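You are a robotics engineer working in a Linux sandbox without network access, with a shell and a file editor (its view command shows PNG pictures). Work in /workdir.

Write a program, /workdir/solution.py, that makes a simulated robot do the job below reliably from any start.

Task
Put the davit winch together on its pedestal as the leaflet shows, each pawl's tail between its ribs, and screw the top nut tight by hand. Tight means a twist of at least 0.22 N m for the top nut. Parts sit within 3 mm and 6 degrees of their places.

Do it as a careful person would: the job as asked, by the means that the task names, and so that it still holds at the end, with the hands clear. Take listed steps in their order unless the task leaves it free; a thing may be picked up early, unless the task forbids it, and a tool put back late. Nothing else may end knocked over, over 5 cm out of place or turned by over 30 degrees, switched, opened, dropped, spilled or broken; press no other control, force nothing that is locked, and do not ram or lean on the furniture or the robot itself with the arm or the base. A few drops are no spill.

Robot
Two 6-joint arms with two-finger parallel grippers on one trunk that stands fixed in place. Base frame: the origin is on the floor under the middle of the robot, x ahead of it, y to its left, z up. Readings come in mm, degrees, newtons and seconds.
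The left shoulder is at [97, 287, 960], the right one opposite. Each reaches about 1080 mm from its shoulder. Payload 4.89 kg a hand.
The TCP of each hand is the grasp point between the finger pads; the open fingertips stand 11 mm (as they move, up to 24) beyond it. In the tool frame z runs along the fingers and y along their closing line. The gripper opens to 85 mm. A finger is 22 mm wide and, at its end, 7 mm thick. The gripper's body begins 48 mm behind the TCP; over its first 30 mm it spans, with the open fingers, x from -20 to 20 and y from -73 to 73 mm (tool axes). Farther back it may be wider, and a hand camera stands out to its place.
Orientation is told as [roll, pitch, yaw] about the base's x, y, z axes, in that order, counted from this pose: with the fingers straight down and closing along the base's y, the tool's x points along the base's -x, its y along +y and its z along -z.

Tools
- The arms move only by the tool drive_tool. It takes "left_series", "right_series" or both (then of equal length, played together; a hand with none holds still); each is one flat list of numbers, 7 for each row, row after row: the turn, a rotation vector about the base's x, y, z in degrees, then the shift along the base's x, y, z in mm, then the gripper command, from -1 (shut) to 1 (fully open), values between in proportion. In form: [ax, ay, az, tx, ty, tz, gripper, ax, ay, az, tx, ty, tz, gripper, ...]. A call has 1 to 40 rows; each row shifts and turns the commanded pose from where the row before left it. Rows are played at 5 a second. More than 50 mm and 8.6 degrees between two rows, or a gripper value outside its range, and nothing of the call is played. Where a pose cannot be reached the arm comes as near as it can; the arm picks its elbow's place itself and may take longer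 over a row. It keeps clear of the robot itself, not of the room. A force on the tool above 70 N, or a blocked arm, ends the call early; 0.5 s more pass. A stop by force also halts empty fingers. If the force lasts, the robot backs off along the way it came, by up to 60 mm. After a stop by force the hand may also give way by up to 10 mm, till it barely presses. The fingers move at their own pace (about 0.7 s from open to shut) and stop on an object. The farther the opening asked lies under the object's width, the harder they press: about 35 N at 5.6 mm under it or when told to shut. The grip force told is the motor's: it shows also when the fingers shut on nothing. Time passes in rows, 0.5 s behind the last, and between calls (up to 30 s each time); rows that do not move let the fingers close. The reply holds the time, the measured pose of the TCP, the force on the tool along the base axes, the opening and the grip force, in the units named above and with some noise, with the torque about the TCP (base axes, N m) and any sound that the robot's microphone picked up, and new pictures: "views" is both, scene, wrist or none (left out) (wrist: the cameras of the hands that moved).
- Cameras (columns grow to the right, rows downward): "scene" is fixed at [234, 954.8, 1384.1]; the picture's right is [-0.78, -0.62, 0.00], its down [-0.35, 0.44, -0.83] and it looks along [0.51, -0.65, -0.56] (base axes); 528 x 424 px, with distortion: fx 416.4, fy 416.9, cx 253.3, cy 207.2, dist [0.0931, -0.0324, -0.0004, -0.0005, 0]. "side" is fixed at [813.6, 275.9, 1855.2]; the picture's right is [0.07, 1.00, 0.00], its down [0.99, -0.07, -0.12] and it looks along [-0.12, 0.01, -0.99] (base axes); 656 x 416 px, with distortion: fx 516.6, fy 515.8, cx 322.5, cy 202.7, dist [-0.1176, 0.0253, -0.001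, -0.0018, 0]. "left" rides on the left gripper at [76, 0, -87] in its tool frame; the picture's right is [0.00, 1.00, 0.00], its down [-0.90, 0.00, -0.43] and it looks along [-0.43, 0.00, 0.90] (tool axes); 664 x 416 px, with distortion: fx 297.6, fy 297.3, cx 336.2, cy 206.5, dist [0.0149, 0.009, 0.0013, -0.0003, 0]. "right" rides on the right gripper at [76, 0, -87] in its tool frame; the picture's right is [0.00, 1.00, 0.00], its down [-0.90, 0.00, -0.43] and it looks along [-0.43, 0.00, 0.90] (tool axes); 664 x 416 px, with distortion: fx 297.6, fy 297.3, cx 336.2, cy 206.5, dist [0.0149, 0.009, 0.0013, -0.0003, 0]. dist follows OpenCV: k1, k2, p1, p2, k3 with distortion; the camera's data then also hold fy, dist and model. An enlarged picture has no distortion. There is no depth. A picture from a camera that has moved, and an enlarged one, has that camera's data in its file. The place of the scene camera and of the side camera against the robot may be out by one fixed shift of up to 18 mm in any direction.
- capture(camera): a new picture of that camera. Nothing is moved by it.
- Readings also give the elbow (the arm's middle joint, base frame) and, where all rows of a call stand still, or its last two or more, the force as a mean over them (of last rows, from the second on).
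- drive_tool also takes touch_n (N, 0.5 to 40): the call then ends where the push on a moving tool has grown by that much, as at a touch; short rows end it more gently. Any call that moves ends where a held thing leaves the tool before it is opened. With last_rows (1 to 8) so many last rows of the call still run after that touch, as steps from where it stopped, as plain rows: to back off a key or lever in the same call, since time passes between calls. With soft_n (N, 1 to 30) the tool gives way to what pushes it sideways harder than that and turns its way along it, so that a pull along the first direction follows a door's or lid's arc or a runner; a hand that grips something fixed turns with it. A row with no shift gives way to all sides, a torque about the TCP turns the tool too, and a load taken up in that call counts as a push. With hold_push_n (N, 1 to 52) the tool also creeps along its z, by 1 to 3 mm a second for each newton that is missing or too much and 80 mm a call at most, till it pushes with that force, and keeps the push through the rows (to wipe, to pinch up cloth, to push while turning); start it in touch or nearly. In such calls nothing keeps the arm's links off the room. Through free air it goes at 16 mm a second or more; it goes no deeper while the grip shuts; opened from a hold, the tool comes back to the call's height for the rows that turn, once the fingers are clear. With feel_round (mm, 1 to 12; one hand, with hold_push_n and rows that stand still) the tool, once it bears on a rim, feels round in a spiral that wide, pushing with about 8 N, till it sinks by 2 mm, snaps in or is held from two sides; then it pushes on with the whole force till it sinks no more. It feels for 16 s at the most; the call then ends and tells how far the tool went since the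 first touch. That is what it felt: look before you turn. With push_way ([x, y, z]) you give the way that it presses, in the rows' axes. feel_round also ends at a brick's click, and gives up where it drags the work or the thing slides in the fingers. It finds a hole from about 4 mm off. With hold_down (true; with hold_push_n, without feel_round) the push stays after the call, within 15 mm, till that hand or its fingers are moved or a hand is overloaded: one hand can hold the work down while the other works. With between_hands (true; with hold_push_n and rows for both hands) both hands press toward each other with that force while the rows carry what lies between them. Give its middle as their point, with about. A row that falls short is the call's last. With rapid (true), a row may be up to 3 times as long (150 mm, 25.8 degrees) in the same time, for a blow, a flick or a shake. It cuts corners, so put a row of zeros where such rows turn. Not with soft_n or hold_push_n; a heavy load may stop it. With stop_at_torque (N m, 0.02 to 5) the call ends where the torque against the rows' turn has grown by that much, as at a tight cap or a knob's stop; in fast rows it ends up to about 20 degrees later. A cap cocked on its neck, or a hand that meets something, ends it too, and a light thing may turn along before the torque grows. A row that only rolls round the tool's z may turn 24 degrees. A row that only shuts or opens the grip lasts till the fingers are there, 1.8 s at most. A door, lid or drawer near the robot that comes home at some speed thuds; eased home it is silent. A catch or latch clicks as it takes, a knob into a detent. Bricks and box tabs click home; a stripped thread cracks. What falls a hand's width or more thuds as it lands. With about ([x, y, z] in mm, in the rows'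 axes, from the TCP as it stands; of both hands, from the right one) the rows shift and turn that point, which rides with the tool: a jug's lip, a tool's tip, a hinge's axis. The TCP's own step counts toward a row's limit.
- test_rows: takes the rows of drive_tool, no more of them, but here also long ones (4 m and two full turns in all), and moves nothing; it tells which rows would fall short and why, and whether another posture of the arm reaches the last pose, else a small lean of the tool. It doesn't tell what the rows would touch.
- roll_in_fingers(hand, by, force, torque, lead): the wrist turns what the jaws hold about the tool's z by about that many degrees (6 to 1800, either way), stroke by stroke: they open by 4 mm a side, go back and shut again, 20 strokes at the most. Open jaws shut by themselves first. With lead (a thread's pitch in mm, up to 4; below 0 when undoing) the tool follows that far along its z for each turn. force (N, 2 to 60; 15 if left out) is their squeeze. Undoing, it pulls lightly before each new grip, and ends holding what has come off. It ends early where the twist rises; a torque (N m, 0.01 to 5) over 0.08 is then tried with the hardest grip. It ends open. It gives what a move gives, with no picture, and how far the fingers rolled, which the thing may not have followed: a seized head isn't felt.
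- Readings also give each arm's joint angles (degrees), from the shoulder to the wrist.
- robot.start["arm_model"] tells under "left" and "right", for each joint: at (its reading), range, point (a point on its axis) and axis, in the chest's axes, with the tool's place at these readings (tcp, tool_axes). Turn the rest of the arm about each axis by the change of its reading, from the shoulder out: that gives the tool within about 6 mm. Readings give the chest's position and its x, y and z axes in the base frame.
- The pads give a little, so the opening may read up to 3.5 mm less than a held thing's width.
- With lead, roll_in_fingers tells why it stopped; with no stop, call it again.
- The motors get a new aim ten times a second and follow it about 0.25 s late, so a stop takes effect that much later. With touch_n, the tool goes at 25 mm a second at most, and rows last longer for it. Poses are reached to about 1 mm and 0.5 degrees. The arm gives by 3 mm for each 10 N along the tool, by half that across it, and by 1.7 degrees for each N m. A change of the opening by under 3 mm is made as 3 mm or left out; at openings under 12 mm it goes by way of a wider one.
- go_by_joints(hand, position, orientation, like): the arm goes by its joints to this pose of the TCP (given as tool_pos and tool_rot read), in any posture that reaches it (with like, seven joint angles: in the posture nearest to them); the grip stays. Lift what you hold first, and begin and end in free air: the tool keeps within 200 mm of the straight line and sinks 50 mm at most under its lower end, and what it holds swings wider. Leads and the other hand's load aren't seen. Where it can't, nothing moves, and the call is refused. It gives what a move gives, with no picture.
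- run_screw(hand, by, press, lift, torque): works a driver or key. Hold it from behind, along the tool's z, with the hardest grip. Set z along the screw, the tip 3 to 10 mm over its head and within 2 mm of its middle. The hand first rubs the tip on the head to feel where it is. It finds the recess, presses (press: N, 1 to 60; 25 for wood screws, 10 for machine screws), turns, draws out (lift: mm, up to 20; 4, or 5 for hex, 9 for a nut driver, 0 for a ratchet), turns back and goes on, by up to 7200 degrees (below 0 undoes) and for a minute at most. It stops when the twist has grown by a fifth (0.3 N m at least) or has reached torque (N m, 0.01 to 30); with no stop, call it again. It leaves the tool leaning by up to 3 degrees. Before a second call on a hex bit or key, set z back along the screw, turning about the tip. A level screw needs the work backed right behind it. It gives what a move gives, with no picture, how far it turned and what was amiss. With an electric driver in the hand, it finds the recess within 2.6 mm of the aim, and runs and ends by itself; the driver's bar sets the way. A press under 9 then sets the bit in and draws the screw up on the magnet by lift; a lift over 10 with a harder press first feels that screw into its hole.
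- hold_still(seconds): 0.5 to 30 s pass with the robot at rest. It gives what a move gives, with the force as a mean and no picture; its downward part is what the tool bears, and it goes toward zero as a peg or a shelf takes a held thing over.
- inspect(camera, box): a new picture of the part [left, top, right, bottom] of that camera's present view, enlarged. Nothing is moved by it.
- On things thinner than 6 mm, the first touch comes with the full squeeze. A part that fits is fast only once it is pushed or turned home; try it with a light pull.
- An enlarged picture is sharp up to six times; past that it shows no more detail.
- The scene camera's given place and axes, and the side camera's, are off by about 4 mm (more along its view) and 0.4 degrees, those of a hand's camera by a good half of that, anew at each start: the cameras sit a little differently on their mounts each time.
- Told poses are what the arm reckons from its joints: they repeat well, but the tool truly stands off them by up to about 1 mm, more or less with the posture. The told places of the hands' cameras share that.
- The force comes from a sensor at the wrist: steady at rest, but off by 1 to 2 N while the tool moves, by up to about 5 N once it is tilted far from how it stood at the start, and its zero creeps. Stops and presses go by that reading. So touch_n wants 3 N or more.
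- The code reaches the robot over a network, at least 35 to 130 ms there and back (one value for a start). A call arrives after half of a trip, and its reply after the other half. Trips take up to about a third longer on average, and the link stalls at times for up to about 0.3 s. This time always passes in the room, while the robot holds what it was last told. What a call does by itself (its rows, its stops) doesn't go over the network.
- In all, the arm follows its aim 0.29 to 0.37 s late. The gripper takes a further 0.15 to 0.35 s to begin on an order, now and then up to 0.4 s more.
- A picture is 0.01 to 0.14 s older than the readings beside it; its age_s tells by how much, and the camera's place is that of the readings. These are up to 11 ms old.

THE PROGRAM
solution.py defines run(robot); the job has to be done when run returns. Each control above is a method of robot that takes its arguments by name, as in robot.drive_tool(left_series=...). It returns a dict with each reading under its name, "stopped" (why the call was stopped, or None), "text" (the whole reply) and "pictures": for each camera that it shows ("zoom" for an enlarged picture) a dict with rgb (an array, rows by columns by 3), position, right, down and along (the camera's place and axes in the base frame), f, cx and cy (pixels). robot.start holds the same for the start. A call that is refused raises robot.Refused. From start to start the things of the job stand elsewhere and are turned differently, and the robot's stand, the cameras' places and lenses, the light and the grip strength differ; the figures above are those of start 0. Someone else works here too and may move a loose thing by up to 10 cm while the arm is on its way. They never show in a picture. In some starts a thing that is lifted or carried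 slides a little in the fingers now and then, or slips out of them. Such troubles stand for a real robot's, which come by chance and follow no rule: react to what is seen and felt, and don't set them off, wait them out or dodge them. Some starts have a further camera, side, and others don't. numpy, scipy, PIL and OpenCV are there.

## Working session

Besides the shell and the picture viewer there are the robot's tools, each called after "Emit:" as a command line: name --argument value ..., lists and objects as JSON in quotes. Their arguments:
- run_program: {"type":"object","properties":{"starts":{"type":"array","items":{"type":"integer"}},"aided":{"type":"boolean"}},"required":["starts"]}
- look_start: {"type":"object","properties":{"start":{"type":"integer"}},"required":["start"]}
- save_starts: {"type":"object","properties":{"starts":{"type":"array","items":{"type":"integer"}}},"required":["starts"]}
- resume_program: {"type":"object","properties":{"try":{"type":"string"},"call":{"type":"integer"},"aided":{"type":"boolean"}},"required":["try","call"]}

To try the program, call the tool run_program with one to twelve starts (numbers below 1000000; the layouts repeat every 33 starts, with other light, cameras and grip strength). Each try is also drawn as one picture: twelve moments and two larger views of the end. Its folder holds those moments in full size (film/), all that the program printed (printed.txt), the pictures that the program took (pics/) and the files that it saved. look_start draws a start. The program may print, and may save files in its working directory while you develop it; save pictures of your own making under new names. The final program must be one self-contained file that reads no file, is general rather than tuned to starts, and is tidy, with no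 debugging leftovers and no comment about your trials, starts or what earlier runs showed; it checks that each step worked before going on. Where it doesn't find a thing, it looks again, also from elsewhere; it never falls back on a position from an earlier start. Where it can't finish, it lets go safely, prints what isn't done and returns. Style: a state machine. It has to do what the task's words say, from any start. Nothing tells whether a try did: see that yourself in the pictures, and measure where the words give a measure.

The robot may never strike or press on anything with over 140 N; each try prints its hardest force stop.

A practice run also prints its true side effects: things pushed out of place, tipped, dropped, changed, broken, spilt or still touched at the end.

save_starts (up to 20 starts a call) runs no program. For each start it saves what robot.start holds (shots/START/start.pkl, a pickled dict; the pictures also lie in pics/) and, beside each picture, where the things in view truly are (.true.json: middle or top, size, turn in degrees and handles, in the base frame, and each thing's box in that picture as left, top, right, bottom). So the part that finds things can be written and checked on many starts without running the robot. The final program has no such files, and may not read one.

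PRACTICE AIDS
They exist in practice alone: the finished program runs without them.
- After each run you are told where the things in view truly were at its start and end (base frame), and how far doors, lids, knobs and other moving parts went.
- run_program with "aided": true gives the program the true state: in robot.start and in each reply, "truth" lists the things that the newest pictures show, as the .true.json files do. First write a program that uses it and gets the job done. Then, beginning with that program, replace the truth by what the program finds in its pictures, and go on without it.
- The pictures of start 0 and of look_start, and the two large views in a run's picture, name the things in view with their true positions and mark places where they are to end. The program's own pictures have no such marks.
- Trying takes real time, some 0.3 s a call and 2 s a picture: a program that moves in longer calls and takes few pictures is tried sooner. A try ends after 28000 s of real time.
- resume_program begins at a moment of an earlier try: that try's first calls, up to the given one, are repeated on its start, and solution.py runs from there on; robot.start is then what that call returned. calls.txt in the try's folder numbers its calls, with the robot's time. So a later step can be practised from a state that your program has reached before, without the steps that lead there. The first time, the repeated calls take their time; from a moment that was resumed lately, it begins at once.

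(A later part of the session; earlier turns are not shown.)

```bash
cd /workdir; ls; ls src tools runs
```

```text
pics
runs
shots
solution.py
src
start0
tools
v
runs:
002_start1
004_start1
005_start1
006_start1
007_start1
008_start0
009_start1

src:
a_geometry.py
c_vision.py
d_robot.py

tools:
base.py
leaf.py
meas.py
mont.py
mounts.py
partm.py
pedm.py
t1.py
tl.py
truths.py
truths2.py
```

```bash
cd /workdir; cat src/a_geometry.py src/c_vision.py
```

```text
"""Put the davit winch together on its pedestal and screw the top nut tight.

The parts are found by matching their edges in the hand cameras' pictures. For each one a
hand, a grip and a lean are planned against a height map of the bench. The held part and the
pedestal are then measured in one picture, the part is lowered by touch, and a last picture
checks its seat. Lengths are in mm, angles in degrees, forces in newtons.
"""

import itertools
import math
from dataclasses import dataclass, field
from enum import Enum, auto
from functools import lru_cache

import cv2
import numpy as np
from scipy.optimize import least_squares
from scipy.spatial.transform import Rotation

# ------------------------------------------------------------------------------ geometry

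UP = np.array([0.0, 0.0, 1.0])
FINGERS_DOWN = np.diag([-1.0, 1.0, -1.0])


def turn(vector):
    """The rotation matrix (or matrices) of a rotation vector in degrees."""
    return Rotation.from_rotvec(np.asarray(vector, float), degrees=True).as_matrix()


def turn_vector(matrix):
    return Rotation.from_matrix(matrix).as_rotvec(degrees=True)


def about_z(angle):
    return turn(np.multiply.outer(angle, UP))


def about_y(angle):
    return turn(np.multiply.outer(angle, [0.0, 1.0, 0.0]))


def unit(v):
    v = np.asarray(v, float)
    return v / (np.linalg.norm(v, axis=-1, keepdims=True) + 1e-12)


def wrap(angle):
    return (angle + 180.0) % 360.0 - 180.0


def shortest_turn(a, b):
    """The rotation vector that takes direction a to direction b."""
    axis = np.cross(a, b)
    return unit(axis) * math.degrees(math.atan2(np.linalg.norm(axis), np.dot(a, b)))


class Pose:
    """A rigid placement: the turn R, then the shift t."""

    def __init__(self, t=(0.0, 0.0, 0.0), R=None):
        self.t = np.array(t, float)
        self.R = np.eye(3) if R is None else np.array(R, float)

    def __matmul__(self, other):
        if isinstance(other, Pose):
            return Pose(self.R @ other.t + self.t, self.R @ other.R)
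        return np.asarray(other, float) @ self.R.T + self.t

    def inverse(self):
        return Pose(-self.R.T @ self.t, self.R.T)

    def shifted(self, by):
        return Pose(self.t + by, self.R)

    def raised(self, by):
        return self.shifted(UP * by)

    def turned(self, vector, about=None):
        """Turned about the outer frame's axes, round a point (its own origin if none)."""
        R, about = turn(vector), self.t if about is None else about
        return Pose(R @ (self.t - about) + about, R @ self.R)

    def nudged(self, step):
        return self.turned(step[3:]).shifted(step[:3])

    def minus(self, other):
        """The nudge that takes the other pose to this one."""
        return np.r_[self.t - other.t, turn_vector(self.R @ other.R.T)]

    def levelled(self):
        return self.turned(shortest_turn(self.R[:, 2], UP))

    @property
    def yaw(self):
        R = self.levelled().R
        return math.degrees(math.atan2(R[1, 0], R[0, 0]))

    @property
    def tilt(self):
        return float(np.linalg.norm(shortest_turn(self.R[:, 2], UP)))


def placed(x, y, z, yaw=0.0):
    return Pose((x, y, z), about_z(yaw))


def spread(shift, angle, axes=None):
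    """A pose covariance from standard deviations along and about the given axes."""
    axes = np.kron(np.eye(2), np.eye(3) if axes is None else axes)
    sigma = np.r_[np.broadcast_to(shift, 3), np.broadcast_to(angle, 3)]
    return axes @ np.diag(sigma ** 2.0) @ axes.T


class Shape:
    """A body as a camera sees it: sharp edges, round flanks, and solids that hide things."""

    def __init__(self, spacing=1.5):
        self.spacing = spacing
        self.points, self.tangents = np.zeros((0, 3)), np.zeros((0, 3))
        self.flanks, self.tubes, self.boxes = [], [], []

    def _add(self, points, tangents):
        self.points = np.vstack([self.points, points])
        self.tangents = np.vstack([self.tangents, tangents])
        return self

    def circle(self, radius, z, at=(0, 0), arc=(0, 360)):
        span = math.radians(arc[1] - arc[0])
        n = max(int(span * radius / self.spacing), int(span * 3))
        a = math.radians(arc[0]) + span * (np.arange(n) + 0.5) / n
        c, s = np.cos(a), np.sin(a)
        return self._add(np.c_[at[0] + radius * c, at[1] + radius * s, np.full(n, z)],
                         np.c_[-s, c, np.zeros(n)])

    def line(self, *corners):
        for a, b in zip(np.array(corners, float), np.array(corners[1:], float)):
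            n = max(1, round(np.linalg.norm(b - a) / self.spacing))
            self._add(a + np.outer((np.arange(n) + 0.5) / n, b - a), np.tile(unit(b - a), (n, 1)))
        return self

    def rectangle(self, x0, x1, y0, y1, z):
        return self.line((x0, y0, z), (x1, y0, z), (x1, y1, z), (x0, y1, z), (x0, y0, z))

    def teeth(self, count, tip, root, half_tip, half_root, z):
        profile = ((-half_root, root), (-half_tip, tip), (half_tip, tip), (half_root, root))
        corners = [about_z(360 * k / count + a) @ (r, 0, z) for k in range(count) for a, r in profile]
        return self.line(*corners, corners[0])

    def tube(self, inner, outer, z0, z1, at=(0, 0), smooth=False):
        self.tubes.append((*at, inner, outer, z0, z1))
        if smooth:
            self.flanks.append((*at, outer, z0, z1))
        return self

    def box(self, low, high):
        self.boxes.append((np.minimum(low, high), np.maximum(low, high)))
        return self

    def edges(self, eye):
        """Points and tangents of all edges, with the flanks' outlines as seen from the eye."""
        points, tangents = [self.points], [self.tangents]
        for x, y, radius, z0, z1 in self.flanks:
            away = math.hypot(eye[0] - x, eye[1] - y)
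            if away > radius:
                slope = away / math.hypot(away, eye[2] - z1)
                n = int((z1 - z0) * slope / self.spacing)
                z = z0 + (z1 - z0) * (np.arange(n) + 0.5) / max(n, 1)
                for side in (1, -1):
                    a = math.atan2(eye[1] - y, eye[0] - x) + side * math.acos(radius / away)
                    points.append(np.c_[np.full(n, x + radius * math.cos(a)),
                                        np.full(n, y + radius * math.sin(a)), z])
                    tangents.append(np.tile(UP, (n, 1)))
        return np.vstack(points), np.vstack(tangents)

    def hides(self, points, eye, grow):
        """Which points the solids, grown by a margin, hide from the eye."""
        hidden = np.zeros(len(points), bool)
        ray = eye - points
        ray[np.abs(ray) < 1e-9] = 1e-9
        flat = ray[:, :2]
        for x, y, inner, outer, z0, z1 in self.tubes:
            ends = (np.array([[z0 - grow], [z1 + grow]]) - points[:, 2]) / ray[:, 2]
            lo, hi = np.clip(np.sort(ends, axis=0), 0, 1)
            start = points[:, :2] - (x, y)
            nearest = np.clip(-(start * flat).sum(1) / (flat * flat).sum(1), lo, hi)
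            r = [np.linalg.norm(start + s[:, None] * flat, axis=1) for s in (nearest, lo, hi)]
            hidden |= (hi > lo) & (r[0] < outer + grow) & (np.maximum(r[1], r[2]) > (inner - grow if inner else -1))
        for low, high in self.boxes:
            a, b = (low - grow - points) / ray, (high + grow - points) / ray
            hidden |= np.maximum(np.minimum(a, b).max(1), 0) < np.minimum(np.maximum(a, b).min(1), 1)
        return hidden


# -------------------------------------------------------------------------------- vision


@dataclass
class Fit:
    """A measured pose, its covariance, and the share of the expected edges that were seen."""
    pose: Pose
    cov: np.ndarray
    support: float = 0.0
    edges: int = 0


def grain(image, sigma, floor):
    """Edge direction at each pixel as a doubled angle; its size nears 1 at clear edges."""
    smooth = cv2.GaussianBlur(image, (0, 0), sigma)
    gx = cv2.Sobel(smooth, cv2.CV_32F, 1, 0) * (sigma / 8)
    gy = cv2.Sobel(smooth, cv2.CV_32F, 0, 1) * (sigma / 8)
    xx, yy, xy = (gx * gx).sum(2), (gy * gy).sum(2), (gx * gy).sum(2)
    return np.dstack([xx - yy, 2 * xy]) / (xx + yy + floor ** 2)[..., None]


def match(field_, offsets, normals, left, top, width, height):
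    """How well an edge pattern agrees with a grain field, for each place of its origin."""
    reach = int(np.abs(offsets).max()) + max(0, -left, -top, left + width - field_.shape[1],
                                             top + height - field_.shape[0]) + 2
    padded = [cv2.copyMakeBorder(c, reach, reach, reach, reach, cv2.BORDER_CONSTANT, value=0)
              for c in cv2.split(field_)]
    weights = np.c_[normals[:, 0] ** 2 - normals[:, 1] ** 2, 2 * normals[:, 0] * normals[:, 1]]
    score = np.zeros((height, width), np.float32)
    for (u, v), pair in zip(np.rint(offsets).astype(int) + (left + reach, top + reach), weights):
        for channel, weight in zip(padded, pair):
            score += np.float32(weight) * channel[v:v + height, u:u + width]
    return score / len(offsets)


class View:
    """One picture, the camera's pose, and the bodies that may stand in its way."""

    def __init__(self, picture, pose=None, screens=()):
        axes = np.array([picture["right"], picture["down"], picture["along"]]).T
        self.pose = pose or Pose(picture["position"], Rotation.from_matrix(axes).as_matrix())
        self.focal = np.array([picture["f"], picture.get("fy", picture["f"])])
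        self.centre = np.array([picture["cx"], picture["cy"]])
        self.dist = np.array(picture.get("dist", np.zeros(5)), float)
        self.image = picture["rgb"].astype(np.float32)
        self.smooth = cv2.GaussianBlur(self.image, (0, 0), 0.9)
        self.size = np.array(self.image.shape[1::-1])
        self.screens = list(screens)
        self._grains = {}

    def project(self, points):
        local = (points - self.pose.t) @ self.pose.R
        uv = local[..., :2] / np.maximum(local[..., 2:], 1.0)
        if self.dist.any():
            r2 = np.minimum((uv * uv).sum(-1, keepdims=True), 2.0)
            uv = uv * (1 + r2 * (self.dist[0] + r2 * self.dist[1]))
        return uv * self.focal + self.centre

    def depth(self, point):
        return float((point - self.pose.t) @ self.pose.R[:, 2])

    def pixel_size(self, point):
        return self.depth(point) / self.focal[0]

    def inside(self, uv, border=0):
        return ((uv >= border) & (uv <= self.size - 1 - border)).all(-1)

    def sample(self, uv):
        uv = np.asarray(uv, np.float32)
        return cv2.remap(self.smooth, uv[..., 0], uv[..., 1], cv2.INTER_LINEAR,
                         borderMode=cv2.BORDER_REPLICATE)

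    def screened(self, points, others=()):
        hidden = np.zeros(len(points), bool)
        for shape, pose in [*self.screens, *others]:
            back = pose.inverse()
            hidden |= shape.hides(back @ points, back @ self.pose.t, 1.0)
        return hidden

    def visible(self, body, pose, others=()):
        """The visible edge points and tangents of a body (a list of placed shapes), in its frame."""
        eye = pose.inverse() @ self.pose.t
        found = [(where, *shape.edges(where.inverse() @ eye)) for shape, where in body]
        points = np.vstack([where @ p for where, p, _ in found])
        tangents = np.vstack([t @ where.R.T for where, _, t in found])
        keep = self.inside(self.project(pose @ points), 3)
        points, tangents = points[keep], tangents[keep]
        keep = ~self.screened(pose @ points, others)
        for shape, where in body:
            back = where.inverse()
            keep &= ~shape.hides(back @ points, back @ eye, -0.3)
        return points[keep], tangents[keep]

    def trace(self, points, tangents, pose):
        """The pixels of edge points, and the edges' normals there."""
        uv = self.project(pose @ points)
        along = unit(self.project(pose @ (points + 0.1 * tangents)) - uv)
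        return uv, np.c_[-along[:, 1], along[:, 0]]

    def scan(self, body, pose, reach, others=()):
        """Slide a body across the picture by up to reach; its best score and pose."""
        points, tangents = self.visible(body, pose, others)
        if len(points) < 15:
            return -1.0, pose
        every = max(1, len(points) // 120)
        uv, normals = self.trace(points[::every], tangents[::every], pose)
        middle = pose @ points.mean(0)
        pixel = self.pixel_size(middle)
        step = int(np.clip(round(np.ptp(uv, axis=0).max() / 90), 1, 4))
        if step not in self._grains:
            small = cv2.resize(self.image, None, fx=1 / step, fy=1 / step, interpolation=cv2.INTER_AREA)
            self._grains[step] = cv2.GaussianBlur(grain(small, 0.9, 3.0), (0, 0), 0.8)
        n = int(reach / pixel / step) + 1
        score = match(self._grains[step], (uv + 0.5) / step - 0.5, normals, -n, -n, 2 * n + 1, 2 * n + 1)
        _, best, _, (u, v) = cv2.minMaxLoc(score)
        return best, pose.shifted(self.pose.R[:, :2] @ (np.array([u - n, v - n]) * step * pixel))

    def nearest_edges(self, uv, normals, reach):
        """Offsets along the normals to the likeliest edge within reach, NaN where there is none."""
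        s = np.arange(-reach - 2, reach + 2.01, 0.5)
        profile = self.sample(uv[:, None] + s[None, :, None] * normals[:, None])
        slope, s = np.linalg.norm(profile[:, 4:] - profile[:, :-4], axis=2), s[2:-2]
        left, here, right = slope[:, :-2], slope[:, 1:-1], slope[:, 2:]
        merit = np.where((here >= left) & (here > right) & (here > 6),
                         np.sqrt(here) * np.exp(-1.5 * (s[1:-1] / reach) ** 2), 0)
        at = np.arange(len(uv)), merit.argmax(1)
        fine = 0.25 * (left[at] - right[at]) / np.minimum(left[at] - 2 * here[at] + right[at], -1e-6)
        return np.where(merit[at] > 0, s[1:-1][at[1]] + fine, np.nan)

    def refine(self, body, start, prior, others=(), reaches=(8, 6, 4, 3, 2)):
        """Pull a body's edges onto the picture's, weighed against the prior fit."""
        pose, stiffness = start, np.linalg.inv(prior.cov)
        for reach in reaches:
            points, tangents = self.visible(body, pose, others)
            if len(points) < 15:
                return Fit(prior.pose, prior.cov)
            uv, normals = self.trace(points, tangents, pose)
            offset = self.nearest_edges(uv, normals, reach)
            seen = np.isfinite(offset)
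            goal, normals, expected = (uv + offset[:, None] * normals)[seen], normals[seen], len(points)
            points, scale = points[seen], max(reach / 3, 0.8)
            for _ in range(3):
                world = pose @ points
                local = (world - self.pose.t) @ self.pose.R
                miss = ((self.project(world) - goal) * normals).sum(1)
                pull = np.c_[normals, -(normals * local[:, :2]).sum(1) / local[:, 2]]
                pull = (pull * self.focal[0] / local[:, 2:]) @ self.pose.R.T
                jacobian = np.c_[pull, np.cross(world - pose.t, pull) * math.pi / 180]
                # Neighbouring edge points err together, so they count as some forty readings.
                weight = min(1.0, 40 / expected) / 0.4 ** 2 / (1 + (miss / scale) ** 2) ** 2
                information = jacobian.T @ (jacobian * weight[:, None]) + stiffness
                force = jacobian.T @ (weight * miss) + stiffness @ pose.minus(prior.pose)
                pose = pose.nudged(-np.linalg.solve(information, force))
        support = np.exp(-0.5 * (miss / 1.0) ** 2).sum() / expected
        return Fit(pose, np.linalg.inv(information), support, expected)

    def locate(self, body, prior, reach, guesses=None, others=(), tries=3):
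        """The best fit of a body near the prior, starting from the most promising guesses."""
        scanned = sorted((self.scan(body, guess, reach, others) for guess in guesses or [prior.pose]),
                         key=lambda pair: -pair[0])
        fits = [self.refine(body, pose, prior, others) for _, pose in scanned[:tries]]
        return max(fits, key=lambda fit: fit.support)
```

```bash
cd /workdir; cat src/d_robot.py; cat tools/pedm.py; cat tools/base.py
```

```text
# --------------------------------------------------------------------- hands and their arms

FULL_OPENING = 85.2
PAD_HALF_WIDTH = 11.0


def fingertip(opening):
    """How far the fingertips stand beyond the TCP; they swing on 57.5 mm links."""
    return math.sqrt(57.5 ** 2 - (opening / 2 - 5.5) ** 2) - 33.0


@lru_cache(maxsize=None)
def finger_shape(opening):
    """The fingers, their linkage and the palm as boxes in the tool frame."""
    shape, half, tip = Shape(), opening / 2, fingertip(opening)
    elbow = np.array([58 + opening / 15, -64 - opening / 3.6])
    for side in (1, -1):
        def box(x, y0, y1, z0, z1):
            shape.box((-x, side * y0, z0), (x, side * y1, z1))
        box(PAD_HALF_WIDTH, half, half + 7.5, tip - 38, tip)
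        box(10, half + 7, half + 14, tip - 44, tip - 6)
        box(15, half + 1, half + 31, tip - 54, tip - 38)
        box(14, 30, elbow[0] + 6, -95, elbow[1] + 12)
        for x, a, b in ((19.5, (13, -77), (half + 7.5, tip - 44)), (14, elbow, (half + 25, tip - 48))):
            for y, z in np.linspace(a, b, 6)[:-1]:
                box(x, y - 6.5, y + 6.5, z - 6.5, z + 6.5)
    return shape.box((-15, -25, -100), (15, 25, -49)).box((-15, -41, -100), (15, 41, -62))


@lru_cache(maxsize=None)
def hand_points(opening):
    """Points all over the hand, its camera included, in the tool frame."""
    fingers = finger_shape(opening).boxes
    rest = (Shape().box((-38, -38, -200), (38, 38, -100)).box((-56, -16, -122), (-30, 16, -82))
            .box((63, -13, -116), (97, 13, -81)).box((38, -6, -128), (70, 6, -100))).boxes
    points = []
    for low, high in fingers + rest:
        gap = 5.5 if high[2] > fingertip(opening) - 10 else 14.0
        grid = np.stack(np.meshgrid(*(np.linspace(a, b, int((b - a) / gap) + 2)
                                      for a, b in zip(low, high))), -1).reshape(-1, 3)
        points.append(grid[((grid == low) | (grid == high)).any(1)])
    return np.vstack(points).astype(np.float32)


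class Trouble(Exception):
    """A step that didn't work; the state machine decides what follows."""


class Arm:
    """One arm with its hand and camera: what it can reach, its moves and its pictures."""

    def __init__(self, robot, name):
        self.robot, self.name, self.reply = robot, name, robot.start
        self.opening = FULL_OPENING
        picture = robot.start["pictures"][name]
        self.lens = View(picture)
        self.mount = self.tool.inverse() @ self.lens.pose
        self.calibrated = False
        model = robot.start["arm_model"][name]
        chest = Pose(robot.start["chest position"], np.array(robot.start["chest axes"]).T)
        base, shoulder, _, elbow, wrist, knuckle, _ = chest @ np.array(model["point"])
        tcp, across = chest @ model["tcp"], chest.R @ model["axis"][1]
        roll_axis = chest.R @ model["axis"][5]

        def in_plane(v):
            return float(np.linalg.norm(v - (v @ across) * across))
        self.base = np.r_[base[:2], shoulder[2]]
        self.links = in_plane(elbow - shoulder), in_plane(wrist - elbow)
        self.sideways = float((tcp - base) @ across)
        self.wrist_offset = abs((tcp - knuckle) @ roll_axis)
        self.tool_length = abs((tcp - knuckle) @ self.tool.R[:, 2])

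    def reading(self, key):
        return self.reply[f"{self.name}_{key}"]

    @property
    def tool(self):
        R = Rotation.from_euler("xyz", self.reading("tool_rot"), degrees=True).as_matrix()
        return Pose(self.reading("tool_pos"), R @ FINGERS_DOWN)

    @property
    def width(self):
        return self.reading("gripper_width")

    def posture(self, t, R):
        """For tool poses: the arm's spare reach, the wrist's roll, and points along its links."""
        forward = R[..., 2]
        centre = t - self.tool_length * forward
        flat = centre - self.base
        radius = np.hypot(flat[..., 0], flat[..., 1])
        swing = np.arctan2(flat[..., 1], flat[..., 0]) - np.arcsin(np.clip(self.sideways / radius, -1, 1))
        across = np.stack([-np.sin(swing), np.cos(swing), 0 * swing], -1)
        outward = unit(np.cross(forward, across))
        knuckle = centre - self.wrist_offset * outward
        wrist = knuckle - self.sideways * across
        stretch = np.linalg.norm(wrist - self.base, axis=-1)
        spare = np.minimum(sum(self.links) - stretch, stretch - 230)
        spare = np.where(np.abs((forward * across).sum(-1)) > 0.85, -100.0, spare)
        roll = np.degrees(np.arctan2((R[..., 1] * outward).sum(-1), -(R[..., 0] * outward).sum(-1)))
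        forearm = wrist + 0.15 * (self.base - wrist)
        return spare, roll, np.stack([centre, knuckle, (knuckle + wrist) / 2, wrist, forearm], -2)

    def reaches(self, t, R, spare_reach=8.0, spare_roll=10.0):
        spare, roll, _ = self.posture(t, R)
        return (spare > spare_reach) & (np.abs(roll) < 175 - spare_roll)

    def between(self, a, b):
        """Poses along a straight move, turning the way round that the wrist's range allows."""
        def split(pose):
            lean = shortest_turn(-UP, pose.R[:, 2])
            upright = turn(-lean) @ pose.R @ FINGERS_DOWN
            yaw = math.degrees(math.atan2(upright[1, 0], upright[0, 0]))
            towards = math.degrees(math.atan2(*(pose.t - self.base)[1::-1]))
            expected = towards - float(self.posture(pose.t, pose.R)[1])
            return np.r_[pose.t, lean, expected + wrap(yaw - expected)]
        a, b = split(a), split(b)
        change = b - a
        rows = max(np.linalg.norm(change[:3]) / 35, math.hypot(np.linalg.norm(change[3:6]), change[6]) / 7.5)
        return [Pose(s[:3], turn(s[3:6]) @ about_z(s[6]) @ FINGERS_DOWN)
                for s in np.linspace(a, b, max(1, math.ceil(rows)) + 1)[1:]]

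    def drive(self, poses, **options):
        """Play the poses as rows; the reason for an early end, or None."""
        rows, grip = [], self.opening / FULL_OPENING * 2 - 1
        for before, after in zip([self.tool, *poses], poses):
            step = after.minus(before)
            rows.append([*step[3:], *step[:3], grip])
        return self.play(rows, **options)

    def play(self, rows, **options):
        for first in range(0, len(rows), 40):
            series = [round(float(value), 4) for row in rows[first:first + 40] for value in row]
            self.reply = self.robot.drive_tool(**{f"{self.name}_series": series}, **options)
            if self.reply["stopped"]:
                return self.reply["stopped"]
        return None

    def move(self, *goals):
        """Go through the goals in straight lines and come to rest at the last."""
        poses = [self.tool]
        for goal in goals:
            poses += self.between(poses[-1], goal)
        stopped = self.drive(poses[1:] + [poses[-1]])
        if stopped:
            raise Trouble(f"the {self.name} arm was stopped: {stopped}")

    def settle(self, goal, within=0.15):
        """Trim the pose until the readings agree with the goal."""
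        for _ in range(4):
            miss = goal.minus(self.tool)
            if np.linalg.norm(miss[:3]) < within and np.linalg.norm(miss[3:]) < 0.3:
                return
            self.move(goal)

    def creep(self, shift, speed, touch):
        """Shift the tool slowly; True if a touch ended the move."""
        rows = max(1, math.ceil(np.linalg.norm(shift) / (speed / 5)))
        start = self.tool
        return bool(self.drive([start.shifted(shift * (k + 1) / rows) for k in range(rows)], touch_n=touch))

    def set_opening(self, opening):
        self.opening = float(np.clip(opening, 0, FULL_OPENING))
        self.drive([self.tool] * 2)

    def photograph(self, points):
        """An enlarged picture that just takes in the given points."""
        camera = self.tool @ self.mount
        self.lens.pose = camera
        uv = self.lens.project(np.asarray(points, float))
        middle, size = (uv.min(0) + uv.max(0)) / 2, self.lens.size
        half = size / 2 * np.clip((np.ptp(uv, axis=0) / size).max(), 1 / 6, 1)
        middle = np.clip(middle, half, size - half)
        box = np.rint(np.r_[middle - half, middle + half]).astype(int).tolist()
        picture = self.robot.inspect(camera=self.name, box=box)["pictures"]["zoom"]
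        view = View(picture, camera, [(finger_shape(round(self.width)), self.tool)])
        view.tool = self.tool
        return view


from meas import *
d='/workdir/runs/006_start1/'
vs=[V(d+n+'.pkl') for n in 'p0 p1 p2 p3 p3b p0t p1t p3t p2t'.split()]+[V(f) for f in sorted(glob.glob('/workdir/runs/007_start1/left*.pkl'))]
dims=dict(fr=56,fz=19.5,gy=34.5,gr=4,gz=39,gr2=3,px=38.5,py=7.5,pr=3,pr2=2,pz=37,cr=14.5,cr2=13.3,br=8,br2=9,top=138,sr=16.5,sz=40.5,slot=36,slz=118,plz=14,plx=85,ply=80,ch=1,rz=23.5,r0=3.5,r1=15.5,rw=3.9,rw2=6.7,lx0=-81,lx1=-66,ly=49)
def build(d,eye):
    e=[];g=type('D',(),d)
    e.append(circ(g.fr,g.fz-.5,n=120))
    tu=[(0,0,0,g.fr,g.plz,g.fz-.5),(0,0,0,g.sr,0,g.sz-.5),(0,0,g.br2,g.cr2,0,g.top),(0,0,g.br,g.cr,0,g.top-1.2)]
    for s in(1,-1):
        e.append(circ(g.gr2,g.gz,(0,s*g.gy),n=16)); e.append(circ(g.gr,g.gz-g.ch,(0,s*g.gy),n=16)); e+=flank(eye,g.gr,g.fz+1,g.gz-2,(0,s*g.gy),8)
        e.append(circ(g.pr2,g.pz,(s*g.px,s*g.py),n=12)); e.append(circ(g.pr,g.pz-g.ch,(s*g.px,s*g.py),n=12)); e+=flank(eye,g.pr,g.fz+1,g.pz-2,(s*g.px,s*g.py),8)
        tu+=[(0,s*g.gy,0,g.gr,0,g.gz-1),(s*g.px,s*g.py,0,g.pr,0,g.pz-1)]
        e.append(line((s*g.plx,-g.ply,g.plz),(s*g.plx,g.ply,g.plz),40)); e.append(line((-g.plx,s*g.ply,g.plz),(g.plx,s*g.ply,g.plz),40))
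        e.append(line((g.lx0,s*g.ly,g.plz),(g.lx1,s*g.ly,g.plz),5))
    e.append(line((g.lx0,-g.ly,g.plz),(g.lx0,g.ly,g.plz),20));e.append(line((g.lx1,-g.ly,g.plz),(g.lx1,g.ly,g.plz),20))
    arc=(-140,140)
    e+=[circ(g.cr,g.top-1.2,arc=arc,n=40),circ(g.cr2,g.top,arc=arc,n=40),circ(g.br2,g.top,arc=arc,n=30),circ(g.br,g.top-1,arc=arc,n=30)]
    e+=flank(eye,g.cr,g.sz+2,g.slz,n=30)
    e.append(circ(g.sr,g.sz-.5,n=30)); e.append(circ(g.cr,g.slz,arc=(150,210),n=8))
    for s in(1,-1):
        c,sn=-math.cos(math.radians(g.slot)),s*math.sin(math.radians(g.slot))
        e.append(line((g.cr*c,g.cr*sn,g.slz),(g.cr*c,g.cr*sn,g.top-2),10))
    return e,tu
import math, time, pickle
import numpy as np, cv2
from scipy.spatial.transform import Rotation as Rot
R0=np.diag([-1.,1.,-1.])
def rpy(r,p,y): return Rot.from_euler('xyz',[r,p,y],degrees=True).as_matrix()@R0
class Arm:
    def __init__(s,robot,name):
        s.r=robot; s.n=name; s.last=robot.start
        s.p=np.array(robot.start[name+'_tool_pos'],float); s.R=rpy(*robot.start[name+'_tool_rot']); s.g=1.0
    def meas(s):
        return np.array(s.last[s.n+'_tool_pos'],float), rpy(*s.last[s.n+'_tool_rot'])
    def go(s,p=None,R=None,g=None,step=45,astep=8,still=0,**kw):
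        s.p,s.R=s.meas()
        p=s.p if p is None else np.array(p,float); R=s.R if R is None else R
        if g is not None: s.g=g
        rv=Rot.from_matrix(R@s.R.T).as_rotvec(degrees=True); d=p-s.p
        n=max(1,int(math.ceil(max(np.linalg.norm(d)/step,np.linalg.norm(rv)/astep))))
        rows=[list(rv/n)+list(d/n)+[s.g]]*n+[[0]*6+[s.g]]*still
        for i in range(0,len(rows),40):
            s.last=s.r.drive_tool(**{s.n+'_series':[float(x) for r in rows[i:i+40] for x in r]},**kw)
            if s.last['stopped']: break
        s.p=p; s.R=R
        if s.last['stopped']:
            print('STOP',s.last['stopped']); s.p,s.R=s.meas()
        return s.last
def save(name,pic):
    cv2.imwrite(name+'.png',pic['rgb'][:,:,::-1]); pickle.dump(pic,open(name+'.pkl','wb'))
CAM=np.array([76.,0,-87]); ALONG=np.array([-0.43,0,0.903])
def look(arm,pt,dist,yaw,pitch=0,**kw):
    R=Rot.from_euler('z',yaw,degrees=True).as_matrix()@rpy(0,pitch,0)
    p=np.array(pt,float)-R@(CAM+ALONG*dist)
    return arm.go(p,R,still=3,**kw)
def zoom(robot,arm,pt,half,name):
    p,R=arm.meas()
    c=p+R@CAM; al=R@ALONG; rt=R@np.array([0,1,0]); dn=np.cross(al,rt)
    d=np.array(pt,float)-c; z=d@al
    u=336+297.6*(d@rt)/z; v=206+297.6*(d@dn)/z; h=half*297.6/z
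    box=[max(0,u-h*1.6),max(0,v-h),min(664,u+h*1.6),min(416,v+h)]
    r=robot.inspect(camera=arm.n,box=[int(b) for b in box]); z=dict(r['pictures']['zoom']); z['tool']=(p,R); z['hand']=arm.n; z['reply']={k:v for k,v in r.items() if k!='pictures'}; z['last']={k:v for k,v in arm.last.items() if k!='pictures'}; z['box']=box; save(name,z)
```

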